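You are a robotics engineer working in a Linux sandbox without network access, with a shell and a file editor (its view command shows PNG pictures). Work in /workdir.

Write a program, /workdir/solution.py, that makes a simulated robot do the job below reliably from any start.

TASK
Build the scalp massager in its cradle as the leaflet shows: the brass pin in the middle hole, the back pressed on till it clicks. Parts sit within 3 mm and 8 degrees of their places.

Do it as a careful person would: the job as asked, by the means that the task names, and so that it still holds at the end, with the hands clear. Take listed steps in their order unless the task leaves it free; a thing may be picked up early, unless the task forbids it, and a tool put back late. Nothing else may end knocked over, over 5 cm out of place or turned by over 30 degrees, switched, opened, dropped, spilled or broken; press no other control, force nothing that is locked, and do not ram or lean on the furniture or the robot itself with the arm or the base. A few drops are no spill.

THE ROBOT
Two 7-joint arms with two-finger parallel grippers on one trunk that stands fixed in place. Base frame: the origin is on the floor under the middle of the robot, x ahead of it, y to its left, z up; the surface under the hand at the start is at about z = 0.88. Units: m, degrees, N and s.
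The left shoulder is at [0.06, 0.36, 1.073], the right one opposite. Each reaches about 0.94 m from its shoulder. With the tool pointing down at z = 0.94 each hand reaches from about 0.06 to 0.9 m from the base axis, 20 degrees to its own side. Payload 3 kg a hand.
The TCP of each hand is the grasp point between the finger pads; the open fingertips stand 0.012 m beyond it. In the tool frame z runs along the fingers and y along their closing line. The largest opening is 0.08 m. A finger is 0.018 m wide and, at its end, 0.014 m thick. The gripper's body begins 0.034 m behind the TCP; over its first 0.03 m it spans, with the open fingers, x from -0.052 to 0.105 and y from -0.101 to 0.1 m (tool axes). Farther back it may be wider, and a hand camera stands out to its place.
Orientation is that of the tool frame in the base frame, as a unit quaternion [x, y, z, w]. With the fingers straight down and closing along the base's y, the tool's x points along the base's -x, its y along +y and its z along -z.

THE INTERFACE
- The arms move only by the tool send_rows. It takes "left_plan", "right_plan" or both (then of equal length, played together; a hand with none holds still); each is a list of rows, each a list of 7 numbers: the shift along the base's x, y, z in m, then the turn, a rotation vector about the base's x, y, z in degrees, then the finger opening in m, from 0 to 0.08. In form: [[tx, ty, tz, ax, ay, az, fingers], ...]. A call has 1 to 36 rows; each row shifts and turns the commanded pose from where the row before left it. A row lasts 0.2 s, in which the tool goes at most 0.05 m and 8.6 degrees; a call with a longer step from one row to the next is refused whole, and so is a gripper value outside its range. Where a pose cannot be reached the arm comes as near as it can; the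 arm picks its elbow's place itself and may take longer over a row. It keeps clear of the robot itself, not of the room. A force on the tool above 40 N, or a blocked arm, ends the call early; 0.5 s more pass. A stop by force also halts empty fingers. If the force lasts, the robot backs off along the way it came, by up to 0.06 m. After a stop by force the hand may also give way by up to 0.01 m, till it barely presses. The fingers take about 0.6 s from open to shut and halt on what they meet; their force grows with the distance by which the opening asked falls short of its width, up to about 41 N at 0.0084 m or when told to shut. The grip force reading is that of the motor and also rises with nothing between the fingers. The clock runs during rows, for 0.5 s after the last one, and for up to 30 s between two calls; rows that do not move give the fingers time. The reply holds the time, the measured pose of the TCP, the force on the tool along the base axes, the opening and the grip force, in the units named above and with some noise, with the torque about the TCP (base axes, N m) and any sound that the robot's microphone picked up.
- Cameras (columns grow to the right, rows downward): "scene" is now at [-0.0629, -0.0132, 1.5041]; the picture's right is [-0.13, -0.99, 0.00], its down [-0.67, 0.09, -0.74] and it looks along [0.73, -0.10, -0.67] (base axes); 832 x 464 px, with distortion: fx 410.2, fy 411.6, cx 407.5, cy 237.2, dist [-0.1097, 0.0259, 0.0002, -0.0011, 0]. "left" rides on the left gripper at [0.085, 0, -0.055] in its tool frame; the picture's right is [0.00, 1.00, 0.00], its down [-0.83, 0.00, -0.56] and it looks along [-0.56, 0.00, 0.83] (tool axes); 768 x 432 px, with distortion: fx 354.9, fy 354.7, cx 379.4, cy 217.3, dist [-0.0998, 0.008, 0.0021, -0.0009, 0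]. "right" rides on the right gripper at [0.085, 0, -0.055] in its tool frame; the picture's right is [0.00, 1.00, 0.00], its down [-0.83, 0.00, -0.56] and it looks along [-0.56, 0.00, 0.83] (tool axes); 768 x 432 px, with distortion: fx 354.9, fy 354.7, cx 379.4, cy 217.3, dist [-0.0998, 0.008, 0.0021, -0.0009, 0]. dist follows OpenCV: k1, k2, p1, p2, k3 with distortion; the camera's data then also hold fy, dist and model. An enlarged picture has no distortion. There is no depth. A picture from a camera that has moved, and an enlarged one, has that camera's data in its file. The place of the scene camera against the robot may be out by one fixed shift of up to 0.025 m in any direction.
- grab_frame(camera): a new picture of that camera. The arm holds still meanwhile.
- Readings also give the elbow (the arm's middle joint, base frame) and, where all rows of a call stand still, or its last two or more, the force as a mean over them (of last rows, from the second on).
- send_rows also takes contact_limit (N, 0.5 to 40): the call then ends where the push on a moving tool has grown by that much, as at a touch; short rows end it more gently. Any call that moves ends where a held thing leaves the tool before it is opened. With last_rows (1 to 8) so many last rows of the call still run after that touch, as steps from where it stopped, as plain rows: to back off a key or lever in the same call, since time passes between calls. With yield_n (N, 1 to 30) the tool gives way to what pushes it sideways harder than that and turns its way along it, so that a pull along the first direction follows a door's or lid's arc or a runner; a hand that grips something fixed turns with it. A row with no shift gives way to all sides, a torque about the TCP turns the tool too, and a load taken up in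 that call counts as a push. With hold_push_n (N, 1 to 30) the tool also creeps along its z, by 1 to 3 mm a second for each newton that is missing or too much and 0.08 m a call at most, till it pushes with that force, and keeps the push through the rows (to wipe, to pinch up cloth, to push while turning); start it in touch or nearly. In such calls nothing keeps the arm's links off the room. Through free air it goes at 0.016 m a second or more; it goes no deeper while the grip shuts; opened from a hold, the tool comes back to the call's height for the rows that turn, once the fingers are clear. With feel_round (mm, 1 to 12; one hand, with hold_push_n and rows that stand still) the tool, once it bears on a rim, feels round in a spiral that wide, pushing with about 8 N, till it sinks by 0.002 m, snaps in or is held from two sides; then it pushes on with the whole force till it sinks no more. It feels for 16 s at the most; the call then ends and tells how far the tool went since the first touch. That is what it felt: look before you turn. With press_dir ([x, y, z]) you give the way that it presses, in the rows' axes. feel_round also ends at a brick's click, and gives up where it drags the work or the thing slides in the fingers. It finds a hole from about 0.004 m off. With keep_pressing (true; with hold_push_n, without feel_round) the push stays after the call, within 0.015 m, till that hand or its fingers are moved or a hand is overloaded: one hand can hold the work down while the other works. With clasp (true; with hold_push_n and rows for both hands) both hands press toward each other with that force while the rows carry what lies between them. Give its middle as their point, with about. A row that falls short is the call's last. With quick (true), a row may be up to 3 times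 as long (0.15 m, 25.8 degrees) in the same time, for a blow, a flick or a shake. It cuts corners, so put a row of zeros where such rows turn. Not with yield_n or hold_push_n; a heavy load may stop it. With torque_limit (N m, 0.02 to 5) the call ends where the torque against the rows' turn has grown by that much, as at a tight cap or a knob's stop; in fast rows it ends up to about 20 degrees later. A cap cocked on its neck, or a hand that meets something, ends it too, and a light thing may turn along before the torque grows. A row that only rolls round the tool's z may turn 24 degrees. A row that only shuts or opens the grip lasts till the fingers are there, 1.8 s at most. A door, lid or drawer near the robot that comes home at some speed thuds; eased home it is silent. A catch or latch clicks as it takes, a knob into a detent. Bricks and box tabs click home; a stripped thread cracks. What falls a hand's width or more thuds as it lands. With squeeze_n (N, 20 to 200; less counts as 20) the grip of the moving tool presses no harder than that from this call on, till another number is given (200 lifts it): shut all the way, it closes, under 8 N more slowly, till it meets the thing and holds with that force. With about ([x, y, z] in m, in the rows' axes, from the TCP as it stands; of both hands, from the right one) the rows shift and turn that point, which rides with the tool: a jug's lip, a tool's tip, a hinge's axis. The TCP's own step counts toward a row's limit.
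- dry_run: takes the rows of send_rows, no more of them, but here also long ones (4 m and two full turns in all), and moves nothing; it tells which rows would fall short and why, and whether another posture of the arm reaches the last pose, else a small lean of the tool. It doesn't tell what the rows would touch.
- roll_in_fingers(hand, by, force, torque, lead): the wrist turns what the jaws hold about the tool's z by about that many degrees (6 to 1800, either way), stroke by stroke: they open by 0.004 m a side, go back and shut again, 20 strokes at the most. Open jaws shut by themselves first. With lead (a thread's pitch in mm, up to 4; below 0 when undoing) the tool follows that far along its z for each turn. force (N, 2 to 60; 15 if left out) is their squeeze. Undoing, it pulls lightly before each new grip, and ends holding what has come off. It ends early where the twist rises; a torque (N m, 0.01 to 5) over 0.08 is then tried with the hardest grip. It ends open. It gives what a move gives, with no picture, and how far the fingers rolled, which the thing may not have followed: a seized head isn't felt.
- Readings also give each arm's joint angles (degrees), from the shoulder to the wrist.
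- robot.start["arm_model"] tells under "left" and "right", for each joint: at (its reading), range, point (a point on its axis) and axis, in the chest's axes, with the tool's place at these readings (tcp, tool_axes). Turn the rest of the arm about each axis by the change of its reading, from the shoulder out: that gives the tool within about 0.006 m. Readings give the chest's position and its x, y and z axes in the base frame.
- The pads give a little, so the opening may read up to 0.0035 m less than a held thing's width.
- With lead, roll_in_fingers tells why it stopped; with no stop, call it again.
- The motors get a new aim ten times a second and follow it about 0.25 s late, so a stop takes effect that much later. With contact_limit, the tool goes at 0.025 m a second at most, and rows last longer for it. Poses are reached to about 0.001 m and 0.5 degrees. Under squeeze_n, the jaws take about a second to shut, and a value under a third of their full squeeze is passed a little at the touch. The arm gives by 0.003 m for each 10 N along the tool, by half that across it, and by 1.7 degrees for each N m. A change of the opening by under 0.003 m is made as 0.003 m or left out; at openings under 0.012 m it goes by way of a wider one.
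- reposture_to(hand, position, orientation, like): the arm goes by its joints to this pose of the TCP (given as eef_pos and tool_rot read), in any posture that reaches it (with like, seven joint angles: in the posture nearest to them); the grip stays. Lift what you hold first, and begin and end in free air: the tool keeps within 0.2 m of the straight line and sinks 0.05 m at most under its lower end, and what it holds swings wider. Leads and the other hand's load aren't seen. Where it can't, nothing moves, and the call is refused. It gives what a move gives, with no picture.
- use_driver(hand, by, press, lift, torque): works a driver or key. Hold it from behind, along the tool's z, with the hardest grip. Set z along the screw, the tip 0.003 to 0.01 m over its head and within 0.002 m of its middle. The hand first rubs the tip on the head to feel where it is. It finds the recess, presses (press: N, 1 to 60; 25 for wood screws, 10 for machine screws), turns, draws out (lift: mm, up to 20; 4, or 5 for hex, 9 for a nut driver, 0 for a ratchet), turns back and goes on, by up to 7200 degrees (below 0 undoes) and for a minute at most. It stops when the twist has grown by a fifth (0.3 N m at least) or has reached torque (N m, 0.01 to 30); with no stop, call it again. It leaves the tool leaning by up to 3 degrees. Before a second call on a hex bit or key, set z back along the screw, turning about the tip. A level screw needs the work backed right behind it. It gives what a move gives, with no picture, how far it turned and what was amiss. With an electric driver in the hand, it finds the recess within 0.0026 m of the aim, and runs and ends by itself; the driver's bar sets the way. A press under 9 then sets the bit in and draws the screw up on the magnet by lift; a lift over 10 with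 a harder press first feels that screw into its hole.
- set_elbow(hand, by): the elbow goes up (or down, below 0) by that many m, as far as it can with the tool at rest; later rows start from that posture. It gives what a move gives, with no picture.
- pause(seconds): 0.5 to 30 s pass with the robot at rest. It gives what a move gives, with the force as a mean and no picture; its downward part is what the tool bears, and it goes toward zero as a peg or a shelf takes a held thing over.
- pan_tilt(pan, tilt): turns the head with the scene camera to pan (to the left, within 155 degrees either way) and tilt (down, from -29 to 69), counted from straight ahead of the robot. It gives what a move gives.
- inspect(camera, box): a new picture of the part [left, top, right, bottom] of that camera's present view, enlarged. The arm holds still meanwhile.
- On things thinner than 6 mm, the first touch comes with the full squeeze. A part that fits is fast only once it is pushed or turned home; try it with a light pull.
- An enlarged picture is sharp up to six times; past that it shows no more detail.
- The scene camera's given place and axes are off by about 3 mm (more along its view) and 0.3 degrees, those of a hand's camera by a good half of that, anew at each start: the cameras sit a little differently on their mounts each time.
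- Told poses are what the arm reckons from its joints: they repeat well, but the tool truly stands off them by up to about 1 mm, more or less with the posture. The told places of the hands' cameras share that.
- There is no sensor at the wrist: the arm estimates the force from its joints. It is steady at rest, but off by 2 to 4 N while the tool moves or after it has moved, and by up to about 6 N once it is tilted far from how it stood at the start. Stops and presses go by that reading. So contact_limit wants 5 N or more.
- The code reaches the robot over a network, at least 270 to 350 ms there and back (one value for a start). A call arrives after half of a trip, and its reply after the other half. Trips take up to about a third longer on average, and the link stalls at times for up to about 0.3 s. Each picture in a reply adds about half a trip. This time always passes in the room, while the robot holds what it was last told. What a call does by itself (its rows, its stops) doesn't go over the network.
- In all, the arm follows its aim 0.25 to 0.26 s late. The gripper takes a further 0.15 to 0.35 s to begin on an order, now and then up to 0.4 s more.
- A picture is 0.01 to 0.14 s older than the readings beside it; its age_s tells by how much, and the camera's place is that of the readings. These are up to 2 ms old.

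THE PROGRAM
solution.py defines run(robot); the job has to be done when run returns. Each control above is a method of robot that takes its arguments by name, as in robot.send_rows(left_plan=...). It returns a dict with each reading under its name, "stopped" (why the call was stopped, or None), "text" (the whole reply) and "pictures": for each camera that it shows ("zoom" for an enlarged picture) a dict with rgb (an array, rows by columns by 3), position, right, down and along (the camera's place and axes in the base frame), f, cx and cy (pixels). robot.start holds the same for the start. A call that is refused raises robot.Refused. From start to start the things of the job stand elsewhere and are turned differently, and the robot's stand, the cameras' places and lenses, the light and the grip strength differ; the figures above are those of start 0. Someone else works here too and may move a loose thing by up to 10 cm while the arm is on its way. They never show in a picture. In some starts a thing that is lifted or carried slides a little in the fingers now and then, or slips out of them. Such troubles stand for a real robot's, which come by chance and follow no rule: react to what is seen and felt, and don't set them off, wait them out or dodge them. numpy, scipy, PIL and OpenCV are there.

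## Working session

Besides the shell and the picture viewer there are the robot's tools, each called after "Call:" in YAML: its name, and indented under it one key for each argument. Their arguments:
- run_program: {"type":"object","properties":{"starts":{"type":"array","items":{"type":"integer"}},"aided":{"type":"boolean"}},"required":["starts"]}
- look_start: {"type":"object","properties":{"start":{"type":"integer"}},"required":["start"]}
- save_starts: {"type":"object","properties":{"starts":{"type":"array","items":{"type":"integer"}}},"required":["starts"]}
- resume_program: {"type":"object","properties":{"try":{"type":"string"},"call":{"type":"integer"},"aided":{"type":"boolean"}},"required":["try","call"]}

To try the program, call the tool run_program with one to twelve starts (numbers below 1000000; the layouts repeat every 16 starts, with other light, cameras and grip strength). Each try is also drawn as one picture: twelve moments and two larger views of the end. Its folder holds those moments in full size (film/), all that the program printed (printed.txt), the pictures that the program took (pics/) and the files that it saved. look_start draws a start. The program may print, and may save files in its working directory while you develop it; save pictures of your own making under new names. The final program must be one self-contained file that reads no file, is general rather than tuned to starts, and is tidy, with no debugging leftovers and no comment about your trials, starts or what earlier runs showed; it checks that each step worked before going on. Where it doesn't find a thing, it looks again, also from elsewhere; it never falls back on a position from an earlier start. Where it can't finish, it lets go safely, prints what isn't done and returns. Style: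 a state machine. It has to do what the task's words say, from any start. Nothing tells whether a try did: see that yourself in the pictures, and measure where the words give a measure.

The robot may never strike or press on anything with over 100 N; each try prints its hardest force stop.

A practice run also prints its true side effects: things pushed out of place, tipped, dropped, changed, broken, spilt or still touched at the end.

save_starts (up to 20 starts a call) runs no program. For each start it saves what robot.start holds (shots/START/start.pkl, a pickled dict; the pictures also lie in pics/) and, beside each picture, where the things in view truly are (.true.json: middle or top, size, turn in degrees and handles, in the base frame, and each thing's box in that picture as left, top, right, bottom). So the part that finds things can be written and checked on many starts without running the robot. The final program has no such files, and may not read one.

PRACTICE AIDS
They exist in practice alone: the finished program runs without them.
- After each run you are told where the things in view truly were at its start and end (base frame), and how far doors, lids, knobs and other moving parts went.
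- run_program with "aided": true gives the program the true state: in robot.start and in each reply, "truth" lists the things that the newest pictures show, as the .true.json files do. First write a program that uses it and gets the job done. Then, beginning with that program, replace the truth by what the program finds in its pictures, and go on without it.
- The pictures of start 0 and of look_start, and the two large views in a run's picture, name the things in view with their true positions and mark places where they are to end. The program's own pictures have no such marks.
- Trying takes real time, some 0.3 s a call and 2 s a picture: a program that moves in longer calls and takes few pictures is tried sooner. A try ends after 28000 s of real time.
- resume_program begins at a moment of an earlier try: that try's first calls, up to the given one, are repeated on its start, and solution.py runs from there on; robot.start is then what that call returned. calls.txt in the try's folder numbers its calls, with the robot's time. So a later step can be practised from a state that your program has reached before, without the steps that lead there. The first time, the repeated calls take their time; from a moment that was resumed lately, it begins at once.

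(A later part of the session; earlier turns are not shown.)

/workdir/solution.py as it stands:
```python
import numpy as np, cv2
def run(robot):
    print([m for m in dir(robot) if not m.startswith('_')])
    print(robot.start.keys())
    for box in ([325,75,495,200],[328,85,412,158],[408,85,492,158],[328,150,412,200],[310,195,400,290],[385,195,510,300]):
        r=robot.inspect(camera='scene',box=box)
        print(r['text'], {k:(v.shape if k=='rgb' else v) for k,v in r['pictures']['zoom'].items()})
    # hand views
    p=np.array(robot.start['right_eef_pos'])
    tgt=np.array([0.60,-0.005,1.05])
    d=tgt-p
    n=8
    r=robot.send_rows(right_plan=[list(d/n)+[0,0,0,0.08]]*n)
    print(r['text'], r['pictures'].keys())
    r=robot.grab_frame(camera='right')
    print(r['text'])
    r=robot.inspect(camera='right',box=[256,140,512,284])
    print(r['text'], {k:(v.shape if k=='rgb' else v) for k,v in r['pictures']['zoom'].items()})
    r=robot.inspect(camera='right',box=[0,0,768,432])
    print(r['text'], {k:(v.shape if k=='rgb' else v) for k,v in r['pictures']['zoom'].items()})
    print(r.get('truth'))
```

Call:
run_program:
  starts: [7]
  aided: true

```text
start 7: the program ran to its end; ended at 7 s after 10 calls; force stops 0; side effects: none; picture: runs/002_start7/film.png
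truly, at the start (base frame, m): brass pin middle [0.655, 0.105, 0.911], turned -90.0 degrees; wooden pin middle [0.569, 0.161, 0.897], turned -153.0 degrees; wooden pin middle [0.595, 0.105, 0.914], turned -90.0 degrees; wooden pin middle [0.613, 0.148, 0.897], turned -32.0 degrees; wooden pin middle [0.715, 0.16, 0.914], turned -90.0 degrees; wooden pin middle [0.702, 0.122, 0.897], turned -44.0 degrees; wooden pin middle [0.842, 0.144, 0.902], turned 172.0 degrees; pressure disc middle [0.566, -0.009, 0.901], turned -39.0 degrees; massager back middle [0.745, -0.145, 0.919], turned -90.0 degrees; jar lid middle [0.755, 0.488, 1.252], turned -90.0 degrees; plastic jar middle [0.755, 0.488, 1.188], turned -90.0 degrees; saucepan middle [0.653, -0.321, 0.922], turned -175.0 degrees; massager head middle [0.685, -0.005, 0.939], turned -90.0 degrees; kitchen scale tare button middle [0.506, 0.257, 0.899], slid to -0.0 (shut 0.0, open 0.002); kitchen scale middle [0.59, 0.315, 0.889], turned -88.0 degrees; massager parts board middle [0.685, -0.005, 0.906], turned -90.0 degrees
truly, at the end (base frame, m): brass pin middle [0.655, 0.105, 0.911], turned -90.0 degrees; wooden pin middle [0.569, 0.161, 0.897], turned -153.0 degrees; wooden pin middle [0.595, 0.105, 0.914], turned -90.0 degrees; wooden pin middle [0.613, 0.148, 0.897], turned -32.0 degrees; wooden pin middle [0.715, 0.16, 0.914], turned -90.0 degrees; wooden pin middle [0.702, 0.122, 0.897], turned -44.0 degrees; wooden pin middle [0.842, 0.144, 0.902], turned 172.0 degrees; pressure disc middle [0.566, -0.009, 0.901], turned -39.0 degrees; massager back middle [0.745, -0.145, 0.919], turned -90.0 degrees; massager head middle [0.685, -0.005, 0.939], turned -90.0 degrees; massager parts board middle [0.685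, -0.005, 0.906], turned -90.0 degrees; jar lid middle [0.755, 0.488, 1.252], turned -90.0 degrees; plastic jar middle [0.755, 0.488, 1.188], turned -90.0 degrees; kitchen scale tare button middle [0.506, 0.257, 0.899], slid to -0.0 (shut 0.0, open 0.002); saucepan middle [0.653, -0.321, 0.922], turned -175.0 degrees; kitchen scale middle [0.59, 0.315, 0.889], turned -88.0 degrees
truly, parts that move: kitchen scale tare button slides from 0 (shut) to 2 (open) mm: -0 at the start, -0 to -0 on the way, -0 at the end
ay([ 5.616e-01, -7.000e-04, -8.274e-01]), 'f': 284.7, 'cx': 374.3, 'cy': 222.5, 'age_s': 0.126, 'rgb': (435, 768, 3)}
[{'name': 'brass pin', 'centre': [0.655, 0.105, 0.911], 'size': [0.014, 0.014, 0.038], 'yaw': -90.0, 'tilt': 0, 'foot_top_z': [0.892, 0.93]}, {'name': 'wooden pin', 'centre': [0.569, 0.161, 0.897], 'size': [0.014, 0.014, 0.044], 'yaw': -153.0, 'tilt': 83, 'foot_top_z': [0.886, 0.909]}, {'name': 'wooden pin', 'centre': [0.595, 0.105, 0.914], 'size': [0.014, 0.014, 0.044], 'yaw': -90.0, 'tilt': 0, 'foot_top_z': [0.892, 0.936]}, {'name': 'wooden pin', 'centre': [0.613, 0.148, 0.897], 'size': [0.014, 0.014, 0.044], 'yaw': -32.0, 'tilt': 83, 'foot_top_z': [0.886, 0.909]}, {'name': 'wooden pin', 'centre': [0.715, 0.16, 0.914], 'size': [0.014, 0.014, 0.044], 'yaw': -90.0, 'tilt': 0, 'foot_top_z': [0.892, 0.936]}, {'name': 'wooden pin', 'centre': [0.702, 0.122, 0.897], 'size': [0.014, 0.014, 0.044], 'yaw': -44.0, 'tilt': 83, 'foot_top_z': [0.886, 0.909]}, {'name': 'wooden pin', 'centre': [0.842, 0.144, 0.902], 'size': [0.014, 0.014, 0.044], 'yaw': 172.0, 'tilt': 0, 'foot_top_z': [0.88, 0.924]}, {'name': 'pressure disc', 'centre': [0.566, -0.009, 0.901], 'size': [0.07, 0.07, 0.019], 'yaw': -39.0, 'tilt': 0, 'foot_top_z': [0.892, 0.911]}, {'name': 'massager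 back', 'centre': [0.745, -0.145, 0.919], 'size': [0.08, 0.079, 0.054], 'yaw': -90.0, 'tilt': 0, 'foot_top_z': [0.892, 0.946]}, {'name': 'massager head', 'centre': [0.685, -0.005, 0.939], 'size': [0.08, 0.08, 0.031], 'yaw': -90.0, 'tilt': 0, 'foot_top_z': [0.924, 0.955]}, {'name': 'massager parts board', 'centre': [0.685, -0.005, 0.906], 'size': [0.42, 0.3, 0.053], 'yaw': -90.0, 'tilt': 0, 'foot_top_z': [0.88, 0.933]}, {'name': 'jar lid', 'centre': [0.755, 0.488, 1.252], 'size': [0.08, 0.08, 0.016], 'yaw': -90.0, 'tilt': 0, 'foot_top_z': [1.244, 1.26]}, {'name': 'plastic jar', 'centre': [0.755, 0.488, 1.188], 'size': [0.084, 0.084, 0.137], 'yaw': -90.0, 'tilt': 0, 'foot_top_z': [1.12, 1.257]}, {'name': 'kitchen scale tare button', 'centre': [0.506, 0.257, 0.899], 'handles': [[0.506, 0.257, 0.901]], 'moves': 'slides', 'axis': [0.0, 0.0, -1.0], 'now': -0.0, 'shut_open': [0.0, 0.002]}, {'name': 'saucepan', 'centre': [0.653, -0.321, 0.922], 'size': [0.313, 0.161, 0.084], 'yaw': -175.0, 'tilt': 0, 'foot_top_z': [0.88, 0.964], 'handles': [[0.565, -0.328, 0.953]]}, {'name': 'kitchen scale', 'centre': [0.59, 0.315, 0.889], 'size': [0.17, 0.22, 0.018], 'yaw': -88.0, 'tilt': 0, 'foot_top_z': [0.88, 0.898]}]
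```

```bash
cd /workdir; ls -R runs/002_start7 | head -60; cut -c1-400 runs/002_start7/printed.txt | head -80; cat runs/002_start7/calls.txt
```

```text
runs/002_start7:
calls.txt
film
film.png
pics
printed.txt
solution.py

runs/002_start7/film:
00_0s.png
01_0s.png
02_0s.png
03_6s.png
04_6s.png
05_6s.png
06_6s.png
07_6s.png
08_6s.png
09_7s.png
10_7s.png
11_7s.png

runs/002_start7/pics:
000_left.json
000_left.png
000_right.json
000_right.png
000_scene.json
000_scene.png
001_zoom.json
001_zoom.png
002_zoom.json
002_zoom.png
003_zoom.json
003_zoom.png
004_zoom.json
004_zoom.png
005_zoom.json
005_zoom.png
006_zoom.json
006_zoom.png
009_right.json
009_right.png
010_zoom.json
010_zoom.png
011_zoom.json
011_zoom.png
['Refused', 'start']
dict_keys(['stopped', 'text', 't', 'left_eef_pos', 'left_tool_rot', 'left_ft_force', 'left_wrist_torque', 'left_grip_width', 'left_finger_force', 'left_joint angles', 'left_elbow', 'right_eef_pos', 'right_tool_rot', 'right_ft_force', 'right_wrist_torque', 'right_grip_width', 'right_finger_force', 'right_joint angles', 'right_elbow', 'chest position', 'chest axes', 'head pan, tilt', 'truth', 'pictu
3.59 times; it has an f, cx and cy of its own {'position': array([-5.9200e-02,  1.1000e-03,  1.5095e+00]), 'right': array([ 0.01  , -0.9999,  0.    ]), 'down': array([-0.6333, -0.0063, -0.7739]), 'along': array([ 0.7738,  0.0077, -0.6333]), 'f': 1495.7, 'cx': 406.1, 'cy': 594.1, 'age_s': 0.12, 'rgb': (461, 832, 3)}
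6.12 times; it has an f, cx and cy of its own {'position': array([-5.9200e-02,  1.1000e-03,  1.5095e+00]), 'right': array([ 0.01  , -0.9999,  0.    ]), 'down': array([-0.6333, -0.0063, -0.7739]), 'along': array([ 0.7738,  0.0077, -0.6333]), 'f': 2547.6, 'cx': 649.4, 'cy': 946.0, 'age_s': 0.102, 'rgb': (461, 832, 3)}
6.11 times; it has an f, cx and cy of its own {'position': array([-5.9200e-02,  1.1000e-03,  1.5095e+00]), 'right': array([ 0.01  , -0.9999,  0.    ]), 'down': array([-0.6333, -0.0063, -0.7739]), 'along': array([ 0.7738,  0.0077, -0.6333]), 'f': 2541.4, 'cx': 150.9, 'cy': 944.8, 'age_s': 0.107, 'rgb': (461, 832, 3)}
9.12 times; it has an f, cx and cy of its own {'position': array([-5.9200e-02,  1.1000e-03,  1.5095e+00]), 'right': array([ 0.01  , -0.9999,  0.    ]), 'down': array([-0.6333, -0.0063, -0.7739]), 'along': array([ 0.7738,  0.0077, -0.6333]), 'f': 3795.7, 'cx': 760.5, 'cy': 799.3, 'age_s': 0.121, 'rgb': (461, 832, 3)}
4.83 times; it has an f, cx and cy of its own {'position': array([-5.9200e-02,  1.1000e-03,  1.5095e+00]), 'right': array([ 0.01  , -0.9999,  0.    ]), 'down': array([-0.6333, -0.0063, -0.7739]), 'along': array([ 0.7738,  0.0077, -0.6333]), 'f': 2010.8, 'cx': 671.3, 'cy': 204.5, 'age_s': 0.103, 'rgb': (461, 832, 3)}
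4.36 times; it has an f, cx and cy of its own {'position': array([-5.9200e-02,  1.1000e-03,  1.5095e+00]), 'right': array([ 0.01  , -0.9999,  0.    ]), 'down': array([-0.6333, -0.0063, -0.7739]), 'along': array([ 0.7738,  0.0077, -0.6333]), 'f': 1815.9, 'cx': 239.1, 'cy': 185.0, 'age_s': 0.117, 'rgb': (461, 832, 3)}
t: 5.6
left_eef_pos: [0.545, 0.3151, 1.2725]
left_tool_rot: [0.001, 1.0, 0.0, 0.0]
left_ft_force: [-0.6, 0.0, 1.5]
left_wrist_torque: [-0.15, -0.07, 0.02]
left_grip_width: 0.0802
left_finger_force: 0.0
left_joint angles: [2.2, -12.1, 2.6, 102.4, 0.5, 89.6, 4.8]
left_elbow: [0.0741, 0.3561, 1.399]
right_eef_pos: [0.6001, -0.0048, 1.0503]
right_tool_rot: [0.001, 1.0, -0.001, 0.0]
right_ft_force: [-1.3, 2.4, 0.1]
right_wrist_torque: [-0.38, -0.08, -0.08]
right_grip_width: 0.0802
right_finger_force: 0.1
right_joint angles: [21.6, 18.5, 13.3, 97.3, -4.8, 64.7, 36.4]
right_elbow: [0.2171, -0.2771, 1.3471]
right joints allow a turn about the tool's z of: [80.0, -270.0]
chest position: [-0.0, 0.0, 1.0731]
chest axes: [[1.0, 0.0, 0.0001], [0.0, 1.0, 0.0001], [-0.0001, -0.0001, 1.0]]
head pan, tilt: [0.6, 39.3] dict_keys([])
taken
2.94 times; it has an f, cx and cy of its own {'position': array([ 0.5154, -0.005 ,  1.1036]), 'right': array([ 8.e-04,  1.e+00, -2.e-04]), 'down': array([ 8.274e-01, -5.000e-04,  5.616e-01]), 'along': array([ 5.616e-01, -6.000e-04, -8.274e-01]), 'f': 1043.8, 'cx': 369.3, 'cy': 234.3, 'age_s': 0.121, 'rgb': (435, 768, 3)}
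0.80 times; it has an f, cx and cy of its own {'position': array([ 0.5154, -0.0051,  1.1036]), 'right': array([ 9.e-04,  1.e+00, -3.e-04]), 'down': array([ 8.274e-01, -5.000e-04,  5.616e-01]), 'along': array([ 5.616e-01, -7.000e-04, -8.274e-01]), 'f': 284.7, 'cx': 374.3, 'cy': 222.5, 'age_s': 0.126, 'rgb': (435, 768, 3)}
[{'name': 'brass pin', 'centre': [0.655, 0.105, 0.911], 'size': [0.014, 0.014, 0.038], 'yaw': -90.0, 'tilt': 0, 'foot_top_z': [0.892, 0.93]}, {'name': 'wooden pin', 'centre': [0.569, 0.161, 0.897], 'size': [0.014, 0.014, 0.044], 'yaw': -153.0, 'tilt': 83, 'foot_top_z': [0.886, 0.909]}, {'name': 'wooden pin', 'centre': [0.595, 0.105, 0.914], 'size': [0.014, 0.014, 0.044], 'yaw': -90.0, 'tilt': 0, '
1 0.2 s inspect
2 0.8 s inspect
3 1.3 s inspect
4 1.9 s inspect
5 2.4 s inspect
6 3.0 s inspect
7 5.6 s send_rows
8 6.0 s grab_frame
9 6.5 s inspect
10 7.0 s inspect
```

```bash
cd /workdir; cat > dev/mont.py <<'EOF'
import sys, cv2, numpy as np
out=sys.argv[1]; cols=int(sys.argv[2]); sc=float(sys.argv[3]); fs=sys.argv[4:]
ims=[cv2.imread(f) for f in fs]
H=max(i.shape[0] for i in ims); W=max(i.shape[1] for i in ims)
tiles=[]
for f,i in zip(fs,ims):
    t=np.zeros((H,W,3),np.uint8); t[:i.shape[0],:i.shape[1]]=i
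    t=cv2.resize(t,None,fx=sc,fy=sc,interpolation=cv2.INTER_AREA)
    cv2.putText(t,f.split('/')[-1][:-4],(4,14),0,0.5,(0,255,255),1); tiles.append(t)
while len(tiles)%cols: tiles.append(tiles[0]*0)
cv2.imwrite(out,np.vstack([np.hstack(tiles[k:k+cols]) for k in range(0,len(tiles),cols)]))
EOF
P=runs/002_start7/pics; python3 dev/mont.py dev/a.png 2 1 $P/001_zoom.png $P/002_zoom.png $P/003_zoom.png $P/005_zoom.png; python3 dev/mont.py dev/b.png 2 1 $P/006_zoom.png $P/009_right.png $P/010_zoom.png $P/004_zoom.png
```

```text
(no output)
```

View /workdir/dev/a.png

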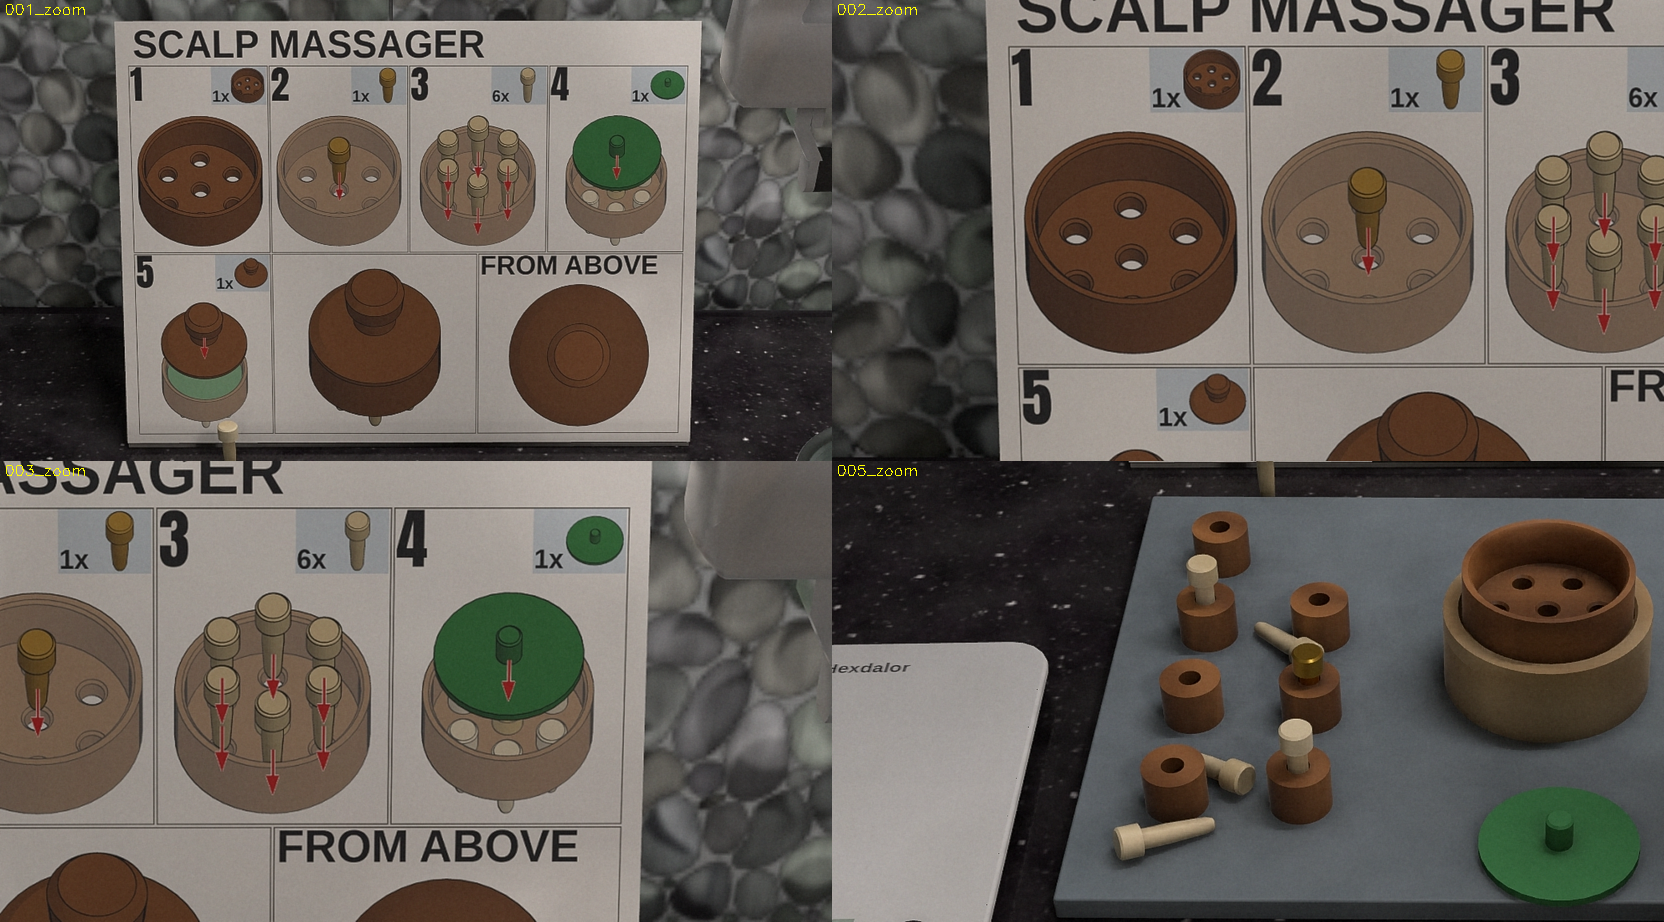

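View /workdir/dev/b.png

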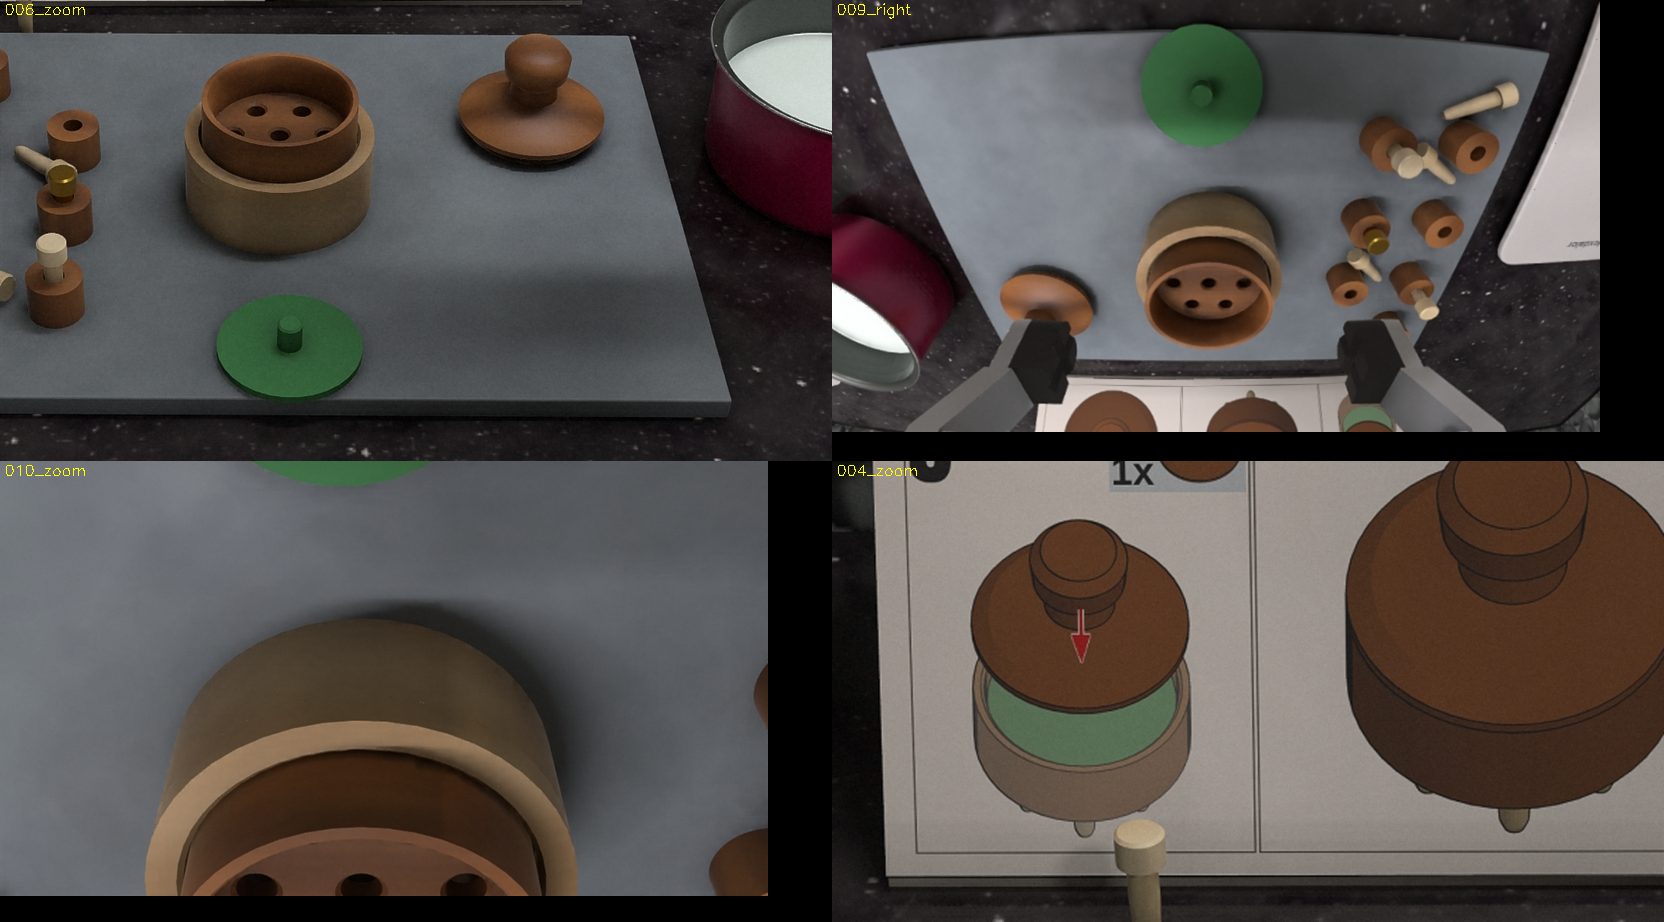

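Call:
save_starts:
  starts: [16,17,23,39,1004,2007]

```text
shots/16: start.pkl, pics/000_scene.true.json, pics/000_right.true.json, pics/000_left.true.json
shots/17: start.pkl, pics/000_scene.true.json, pics/000_right.true.json, pics/000_left.true.json
shots/23: start.pkl, pics/000_scene.true.json, pics/000_right.true.json, pics/000_left.true.json
shots/39: start.pkl, pics/000_scene.true.json, pics/000_right.true.json, pics/000_left.true.json
shots/1004: start.pkl, pics/000_scene.true.json, pics/000_right.true.json, pics/000_left.true.json
shots/2007: start.pkl, pics/000_scene.true.json, pics/000_right.true.json, pics/000_left.true.json
```

```bash
cd /workdir; cat > dev/truth.py <<'EOF'
import json
def truth(i):
    T={}
    for c in ['scene','left','right']:
        for t in json.load(open(f'/workdir/shots/{i}/pics/000_{c}.true.json'))['things']:
            T[(t['name'],tuple(t['centre']))]=t
    return list(T.values())
EOF
python3 -c "
import sys; sys.path.insert(0,'dev')
from truth import truth
import numpy as np
for i in list(range(16))+[16,17,23,39,1004,2007]:
    T=truth(i); h=[t for t in T if t['name']=='massager head'][0]['centre']
    r=lambda t:'(%d,%d)'%tuple(round(1000*(t['centre'][k]-h[k])) for k in (0,1))
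    print(i,h[:2],' '.join(t['name'].split()[-1][:5]+r(t) for t in T if t['name'] in('kitchen scale','saucepan','plastic jar','massager leaflet','pressure disc')), '| loose:',' '.join(t['name'][0]+r(t)+('^' if t['tilt']<30 else '')+('_' if t['foot_top_z'][0]<0.882 else '') for t in T if 'pin' in t['name'] and (t['tilt']>0 or t['yaw']!=-90)))
"
```

```text
0 [0.685, -0.055] disc(-160,-31) jar(70,493) sauce(-32,-316) scale(-95,320) leafl(277,-97) | loose: w(15,134)
1 [0.735, 0.045] disc(-120,-75) sauce(-32,-316) jar(70,493) scale(-95,320) leafl(281,-53) | loose: b(-71,-1) w(-83,209) w(-50,71) w(14,64)
2 [0.735, 0.045] disc(84,9) scale(-95,320) sauce(-32,-316) jar(70,493) | loose: w(-63,184)
3 [0.685, -0.005] disc(-165,-105) scale(-95,320) sauce(-32,-316) jar(70,493) | loose: b(-36,87) w(-69,112) w(19,73) w(62,167)
4 [0.685, 0.045] disc(120,75) sauce(-32,-316) jar(70,493) scale(-95,320) | loose: b(-169,-122)_ w(-112,226)_ w(139,159)
5 [0.735, -0.055] disc(-43,-112) scale(-95,320) jar(70,493) sauce(-32,-316) | loose: w(-125,147)
6 [0.685, 0.045] disc(-85,-57) scale(-95,320) jar(70,493) sauce(-32,-316) | loose: b(-37,81) w(-76,200) w(-1,112)
7 [0.685, -0.005] disc(-119,-4) jar(70,493) sauce(-32,-316) scale(-95,320) | loose: w(-116,166) w(-72,153) w(17,127) w(157,149)^_
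8 [0.685, -0.005] disc(107,16) jar(70,493) scale(-95,320) sauce(-32,-316) | loose: w(-116,154) w(-80,71) w(5,93)
9 [0.685, -0.005] disc(119,69) scale(-95,320) jar(70,493) sauce(-32,-316) | loose: w(-119,170) w(-79,75) w(24,70) w(122,153)
10 [0.685, 0.095] disc(-128,-80) scale(-95,320) sauce(-32,-316) jar(70,493) | loose: w(-36,223)_ w(-15,68) w(137,155)
11 [0.685, -0.005] disc(123,4) scale(-95,320) jar(70,493) sauce(-32,-316) | loose: b(-78,-57) w(-119,179) w(25,134)
12 [0.685, 0.045] disc(-102,44) scale(-95,320) sauce(-32,-316) | loose: w(-130,158)
13 [0.685, -0.055] disc(-83,-16) jar(70,493) scale(-95,320) sauce(-32,-316) | loose: b(-38,93) w(-88,90)
14 [0.685, 0.045] disc(-108,-138) jar(70,493) scale(-95,320) sauce(-32,-316) | loose: w(-46,202) w(7,88)
15 [0.735, -0.005] disc(-120,-4) sauce(-32,-316) jar(70,493) scale(-95,320) leafl(277,16) | loose: w(-84,187) w(9,72)
16 [0.685, -0.055] disc(-160,-31) jar(70,493) scale(-95,320) sauce(-32,-316) | loose: w(15,134)
17 [0.735, 0.045] disc(-120,-75) sauce(-32,-316) scale(-95,320) jar(70,493) | loose: b(-71,-1) w(-83,209) w(-50,71) w(14,64)
23 [0.685, -0.005] disc(-119,-4) jar(70,493) scale(-95,320) sauce(-32,-316) | loose: w(-116,166) w(-72,152) w(17,126) w(157,149)^_
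39 [0.685, -0.005] disc(-119,-4) sauce(-32,-316) jar(70,493) scale(-95,320) | loose: w(-116,166) w(-72,152) w(17,126) w(157,149)^_
1004 [0.685, 0.045] disc(-102,44) sauce(-32,-316) scale(-95,320) jar(70,493) | loose: w(-130,158)
2007 [0.685, -0.005] disc(-119,-4) scale(-95,320) sauce(-32,-316) | loose: w(-116,166) w(-72,152) w(17,126) w(157,149)^_
```

```bash
cd /workdir; cat > dev/lib0.py <<'EOF'
import numpy as np, cv2, pickle
from scipy.spatial.transform import Rotation as Rot
DOWN=np.diag([-1.,1,-1])
def rz(a): return Rot.from_euler('z',a,degrees=True).as_matrix()
def ry(a): return Rot.from_euler('y',a,degrees=True).as_matrix()
def rx(a): return Rot.from_euler('x',a,degrees=True).as_matrix()
class B:
    def __init__(s,robot):
        s.r=robot; s.st=dict(robot.start); s.g={'left':0.08,'right':0.08}
    def pose(s,h): return np.array(s.st[h+'_eef_pos']),Rot.from_quat(s.st[h+'_tool_rot']).as_matrix()
    def upd(s,r): s.st.update(r); return r
    def go(s,h,p,R,g=None,step=0.03,ast=7,**kw):
        if g is not None: s.g[h]=g
        while True:
            p0,R0=s.pose(h); d=np.array(p)-p0; w=Rot.from_matrix(R@R0.T).as_rotvec(degrees=True)
            n=int(max(1,np.ceil(np.linalg.norm(d)/step),np.ceil(np.linalg.norm(w)/ast)))
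            m=min(n,36)
            r=s.upd(s.r.send_rows(**{h+'_plan':[list(map(float,list(d/n)+list(w/n)+[s.g[h]]))]*m},**kw))
            if m==n or r['stopped']: break
        p0,R0=s.pose(h)
        print('go',h,np.round(p,4),'err',np.round((p0-p)*1e3,1),np.round(Rot.from_matrix(R0@R.T).as_rotvec(degrees=True),2),r['stopped'],r[h+'_joint angles'],r[h+'_ft_force'],r[h+'_grip_width'])
        return r
    def zoom(s,h,box): return s.r.inspect(camera=h,box=[int(b) for b in box])['pictures']['zoom']
    def zoom_at(s,h,P,half):
        c=s.r.grab_frame(camera=h)['pictures'][h]
        X=np.array([c['right'],c['down'],c['along']])@(np.array(P)-c['position'])
        uv=cv2.projectPoints(X[None],np.zeros(3),np.zeros(3),np.array([[c['f'],0,c['cx']],[0,c['fy'],c['cy']],[0,0,1]]),np.array(c['dist']))[0].ravel()
        hh=half*c['f']/X[2]; H,W=c['rgb'].shape[:2]
        return s.zoom(h,[max(0,uv[0]-hh*16/9),max(0,uv[1]-hh),min(W,uv[0]+hh*16/9),min(H,uv[1]+hh)])
    def look(s,h,P,dist,R):
        along=R@np.array([-0.5625,0,0.8268]); c=np.array(P)-dist*along
        return s.go(h,c-R@np.array([0.085,0,-0.055]),R)
EOF
cat dev/lib0.py > solution.py; cat >> solution.py <<'EOF'
def run(robot):
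    b=B(robot); cup=np.array([0.685,-0.005,0.94])
    b.go('right',[0.45,-0.36,1.2],DOWN)
    b.go('left',[0.5,0.15,1.2],rz(90)@DOWN)
    b.zoom_at('scene',[0.5,0.15,1.26],0.09)
    b.go('left',[0.5,0.15,1.2],rz(170)@DOWN)
    b.zoom_at('scene',[0.5,0.15,1.26],0.09)
    R=ry(-34)@rz(180)@DOWN
    b.look('left',cup,0.2,R)
    b.zoom_at('left',cup,0.05)
    b.zoom_at('left',[0.745,-0.145,0.91],0.05)
    b.look('left',[0.62,0.13,0.9],0.2,R)
    b.zoom_at('left',[0.569,0.161,0.897],0.025)
    b.zoom_at('left',[0.62,0.13,0.897],0.06)
    b.look('left',[0.62,0.13,0.9],0.3,ry(-10)@rz(180)@DOWN)
    b.look('left',[0.62,0.13,0.9],0.3,rz(90)@DOWN)
    b.look('left',[0.62,0.13,0.9],0.3,DOWN)
    b.go('left',[0.45,0.36,1.2],DOWN)
    R=ry(-35)@DOWN
    b.look('right',[0.745,-0.145,0.92],0.25,R)
    b.zoom_at('right',[0.745,-0.145,0.92],0.04)
    b.look('right',[0.685,-0.005,0.93],0.3,R)
    b.zoom_at('right',[0.685,-0.005,0.93],0.05)
    b.zoom_at('right',[0.566,-0.009,0.90],0.03)
    b.zoom_at('right',[0.595,0.105,0.914],0.03)
    b.zoom_at('right',[0.655,0.105,0.914],0.03)
    b.zoom_at('right',[0.842,0.144,0.9],0.05)
EOF
```

```text
(no output)
```

Call:
run_program:
  starts: [7]

```text
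start 7: the program crashed; ended at 14 s after 10 calls; force stops 0; side effects: none; picture: runs/004_start7/film.png
truly, at the start (base frame, m): brass pin middle [0.655, 0.105, 0.911], turned -90.0 degrees; wooden pin middle [0.569, 0.161, 0.897], turned -153.0 degrees; wooden pin middle [0.595, 0.105, 0.914], turned -90.0 degrees; wooden pin middle [0.613, 0.148, 0.897], turned -32.0 degrees; wooden pin middle [0.715, 0.16, 0.914], turned -90.0 degrees; wooden pin middle [0.702, 0.122, 0.897], turned -44.0 degrees; wooden pin middle [0.842, 0.144, 0.902], turned 172.0 degrees; pressure disc middle [0.566, -0.009, 0.901], turned -39.0 degrees; massager back middle [0.745, -0.145, 0.919], turned -90.0 degrees; jar lid middle [0.755, 0.488, 1.252], turned -90.0 degrees; plastic jar middle [0.755, 0.488, 1.188], turned -90.0 degrees; saucepan middle [0.653, -0.321, 0.922], turned -175.0 degrees; massager head middle [0.685, -0.005, 0.939], turned -90.0 degrees; kitchen scale tare button middle [0.506, 0.257, 0.899], slid to -0.0 (shut 0.0, open 0.002); kitchen scale middle [0.59, 0.315, 0.889], turned -88.0 degrees; massager parts board middle [0.685, -0.005, 0.906], turned -90.0 degrees
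truly, at the end (base frame, m): brass pin middle [0.655, 0.105, 0.911], turned -90.0 degrees; wooden pin middle [0.569, 0.161, 0.897], turned -153.0 degrees; wooden pin middle [0.595, 0.105, 0.914], turned -90.0 degrees; wooden pin middle [0.613, 0.148, 0.897], turned -32.0 degrees; wooden pin middle [0.715, 0.16, 0.914], turned -90.0 degrees; wooden pin middle [0.702, 0.122, 0.897], turned -44.0 degrees; wooden pin middle [0.842, 0.144, 0.902], turned 172.0 degrees; pressure disc middle [0.566, -0.009, 0.901], turned -39.0 degrees; massager back middle [0.745, -0.145, 0.919], turned -90.0 degrees; kitchen scale tare button middle [0.506, 0.257, 0.899], slid to -0.0 (shut 0.0, open 0.002); kitchen scale middle [0.59, 0.315, 0.889], turned -88.0 degrees; massager head middle [0.685, -0.005, 0.939], turned -90.0 degrees; saucepan middle [0.653, -0.321, 0.922], turned -175.0 degrees; massager parts board middle [0.685, -0.005, 0.906], turned -90.0 degrees; steel bowl middle [0.625, -0.565, 0.906], turned -90.0 degrees; plastic jar middle [0.755, 0.488, 1.188], turned -90.0 degrees
truly, parts that move: kitchen scale tare button slides from 0 (shut) to 2 (open) mm: -0 at the start, -0 to -0 on the way, -0 at the end
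go right [ 0.45 -0.36  1.2 ] err [-0.2  0.3 -0.2] [ 0.11 -0.11  0.  ] None [2.2, -30.8, -1.8, 130.0, -0.8, 80.7, 0.8] [-1.2, 2.3, 1.9] 0.0802
go left [0.5  0.15 1.2 ] err [-0.3  0.3 -0.7] [0.16 0.16 0.08] None [0.4, -14.6, 22.2, 114.5, 5.5, 79.3, 111.0] [-0.8, 0.4, 1.7] 0.0802
go left [0.5  0.15 1.2 ] err [-0.5  0.8  0.3] [  0.22  -0.13 -20.16] None [-105.6, -98.8, 36.3, 106.1, 82.7, 143.5, 118.8] [-0.3, 0.7, 1.2] 0.0802
go left [ 0.6461 -0.005   1.0469] err [-146.8  155.8  153.7] [  9.17  32.97 -29.19] None [-105.6, -98.7, 36.3, 106.1, 82.6, 143.5, 118.8] [-0.4, 0.8, 1.2] 0.0802
Traceback (most recent call last):
  File "solution.py", line 42, in run
    b.zoom_at('left',cup,0.05)
    ~~~~~~~~~^^^^^^^^^^^^^^^^^
  File "solution.py", line 29, in zoom_at
    return s.zoom(h,[max(0,uv[0]-hh*16/9),max(0,uv[1]-hh),min(W,uv[0]+hh*16/9),min(H,uv[1]+hh)])
           ~~~~~~^^^^^^^^^^^^^^^^^^^^^^^^^^^^^^^^^^^^^^^^^^^^^^^^^^^^^^^^^^^^^^^^^^^^^^^^^^^^^^^
  File "solution.py", line 23, in zoom
    def zoom(s,h,box): return s.r.inspect(camera=h,box=[int(b) for b in box])['pictures']['zoom']
                              ~~~~~~~~~~~^^^^^^^^^^^^^^^^^^^^^^^^^^^^^^^^^^^^
Refused: -147 is not a number from 0 to 432
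```

```bash
cd /workdir; cat dev/lib0.py > solution.py; cat >> solution.py <<'EOF'
def run(robot):
    b=B(robot); cup=np.array([0.685,-0.005,0.94])
    b.go('right',[0.45,-0.36,1.2],DOWN)
    b.go('left',[0.5,0.15,1.2],rz(-85)@DOWN)
    b.zoom_at('scene',[0.5,0.15,1.26],0.09)
    b.go('left',[0.5,0.15,1.2],rz(-170)@DOWN)
    b.zoom_at('scene',[0.5,0.15,1.26],0.09)
    R=ry(-34)@rz(180)@DOWN
    b.look('left',cup,0.2,R)
    b.zoom_at('left',cup,0.05)
    b.zoom_at('left',[0.745,-0.145,0.91],0.05)
    b.look('left',[0.62,0.13,0.9],0.2,R)
    b.zoom_at('left',[0.569,0.161,0.897],0.025)
    b.zoom_at('left',[0.62,0.13,0.897],0.06)
    b.look('left',[0.62,0.13,0.9],0.3,ry(-10)@rz(180)@DOWN)
    b.look('left',[0.62,0.13,0.9],0.3,rz(-90)@DOWN)
    b.look('left',[0.62,0.13,0.9],0.3,DOWN)
    b.go('left',[0.45,0.36,1.2],DOWN)
    R=ry(-35)@DOWN
    b.look('right',[0.745,-0.145,0.92],0.3,R)
    b.zoom_at('right',[0.745,-0.145,0.92],0.04)
    b.look('right',[0.685,-0.005,0.93],0.3,R)
    b.zoom_at('right',[0.685,-0.005,0.93],0.05)
    b.zoom_at('right',[0.566,-0.009,0.90],0.03)
    b.zoom_at('right',[0.595,0.105,0.914],0.03)
    b.zoom_at('right',[0.655,0.105,0.914],0.03)
    b.zoom_at('right',[0.842,0.144,0.9],0.05)
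EOF
```

```text
(no output)
```

Call:
run_program:
  starts: [7]
  aided: true

```text
start 7: the program ran to its end; ended at 44 s after 35 calls; force stops 0; side effects: none; picture: runs/005_start7/film.png
truly, at the start (base frame, m): brass pin middle [0.655, 0.105, 0.911], turned -90.0 degrees; wooden pin middle [0.569, 0.161, 0.897], turned -153.0 degrees; wooden pin middle [0.595, 0.105, 0.914], turned -90.0 degrees; wooden pin middle [0.613, 0.148, 0.897], turned -32.0 degrees; wooden pin middle [0.715, 0.16, 0.914], turned -90.0 degrees; wooden pin middle [0.702, 0.122, 0.897], turned -44.0 degrees; wooden pin middle [0.842, 0.144, 0.902], turned 172.0 degrees; pressure disc middle [0.566, -0.009, 0.901], turned -39.0 degrees; massager back middle [0.745, -0.145, 0.919], turned -90.0 degrees; jar lid middle [0.755, 0.488, 1.252], turned -90.0 degrees; plastic jar middle [0.755, 0.488, 1.188], turned -90.0 degrees; saucepan middle [0.653, -0.321, 0.922], turned -175.0 degrees; massager head middle [0.685, -0.005, 0.939], turned -90.0 degrees; kitchen scale tare button middle [0.506, 0.257, 0.899], slid to -0.0 (shut 0.0, open 0.002); kitchen scale middle [0.59, 0.315, 0.889], turned -88.0 degrees; massager parts board middle [0.685, -0.005, 0.906], turned -90.0 degrees
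truly, at the end (base frame, m): brass pin middle [0.655, 0.105, 0.911], turned -90.0 degrees; wooden pin middle [0.569, 0.161, 0.897], turned -153.0 degrees; wooden pin middle [0.595, 0.105, 0.914], turned -90.0 degrees; wooden pin middle [0.613, 0.148, 0.897], turned -32.0 degrees; wooden pin middle [0.715, 0.16, 0.914], turned -90.0 degrees; wooden pin middle [0.702, 0.122, 0.897], turned -44.0 degrees; wooden pin middle [0.842, 0.144, 0.902], turned 172.0 degrees; pressure disc middle [0.566, -0.009, 0.901], turned -39.0 degrees; massager back middle [0.745, -0.145, 0.919], turned -90.0 degrees; massager head middle [0.685, -0.005, 0.939], turned -90.0 degrees; massager parts board middle [0.685, -0.005, 0.906], turned -90.0 degrees; kitchen scale tare button middle [0.506, 0.257, 0.899], slid to -0.0 (shut 0.0, open 0.002); plastic jar middle [0.755, 0.488, 1.188], turned -90.0 degrees; jar lid middle [0.755, 0.488, 1.252], turned -90.0 degrees; kitchen scale middle [0.59, 0.315, 0.889], turned -88.0 degrees; saucepan middle [0.653, -0.321, 0.922], turned -175.0 degrees
truly, parts that move: kitchen scale tare button slides from 0 (shut) to 2 (open) mm: -0 at the start, -0 to -0 on the way, -0 at the end
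go right [ 0.45 -0.36  1.2 ] err [-0.1 -0.2  0.2] [ 0.11 -0.11  0.  ] None [2.2, -30.8, -1.8, 130.0, -0.9, 80.7, 0.8] [-0.7, 2.1, 1.8] 0.0802
go left [0.5  0.15 1.2 ] err [-0.2  0.4 -0.8] [ 0.07  0.25 -0.06] None [17.7, -13.5, 6.9, 114.4, 1.6, 79.2, -61.0] [0.0, 1.7, 1.7] 0.0802
go left [0.5  0.15 1.2 ] err [-0.2 -0.2  0.8] [-0.02  0.23 -0.02] None [25.7, -13.4, -0.2, 114.2, 0.1, 79.3, -144.6] [0.4, 0.4, 1.2] 0.0802
go left [ 0.6461 -0.005   1.0469] err [-0.3 -0.3  0.4] [-0.25  0.17  0.04] None [31.1, 15.5, 2.4, 110.6, -38.6, 30.2, -116.9] [0.5, 0.3, 1.2] 0.0802
go left [0.5811 0.13   1.0069] err [0.6 1.3 0.1] [ 0.03 -0.3  -0.11] None [24.5, 0.6, -3.2, 137.2, -50.8, 15.2, -112.5] [-0.5, 0.4, 2.0] 0.0802
go left [0.669  0.13   1.1047] err [-0.1 -0.5 -1. ] [-0.33  0.13 -0.14] None [22.0, 11.6, -0.6, 101.0, -3.7, 58.0, -157.0] [-1.0, 0.5, 0.5] 0.0802
go left [0.62   0.2137 1.093 ] err [-0.4  0.1  0.9] [-0.24  0.08  0.16] None [21.4, 4.4, -7.0, 109.7, 0.8, 66.0, -75.8] [0.1, 0.0, 1.6] 0.0802
go left [0.5362 0.13   1.093 ] err [ 0.4  0.7 -0.1] [-0.23  0.    0.11] None [26.0, -4.2, -0.3, 120.2, 0.2, 63.9, 25.7] [0.9, 0.9, 1.9] 0.0802
go left [0.45 0.36 1.2 ] err [-0.1 -0.2 -0.9] [ 0.    0.34 -0.23] None [20.7, -32.1, -16.1, 129.7, -8.5, 81.7, 8.0] [0.6, 0.0, 2.0] 0.0802
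go right [ 0.5657 -0.145   1.0301] err [-0.8  0.4  0.3] [-0.18 -0.02  0.18] None [-12.9, -6.6, 34.0, 142.0, -39.6, 13.9, 58.1] [-2.0, 1.6, -1.6] 0.0802
go right [ 0.5057 -0.005   1.0401] err [ 0.3 -0.2  0.1] [ 0.18  0.09 -0.18] None [-6.3, -3.4, 46.4, 134.0, -45.0, 28.0, 77.5] [-2.8, 0.9, -0.3] 0.0802
```

```bash
cd /workdir; P=runs/005_start7/pics; ls $P/*zoom.png | tr '\n' ' '; Z=($P/*zoom.png); python3 dev/mont.py dev/a.png 2 1 ${Z[@]:0:6}; python3 dev/mont.py dev/b.png 2 1 ${Z[@]:6:6}
```

```text
runs/005_start7/pics/005_zoom.png runs/005_start7/pics/008_zoom.png runs/005_start7/pics/011_zoom.png runs/005_start7/pics/013_zoom.png runs/005_start7/pics/017_zoom.png runs/005_start7/pics/019_zoom.png runs/005_start7/pics/029_zoom.png runs/005_start7/pics/032_zoom.png runs/005_start7/pics/034_zoom.png runs/005_start7/pics/037_zoom.png runs/005_start7/pics/039_zoom.png runs/005_start7/pics/041_zoom.png 
```

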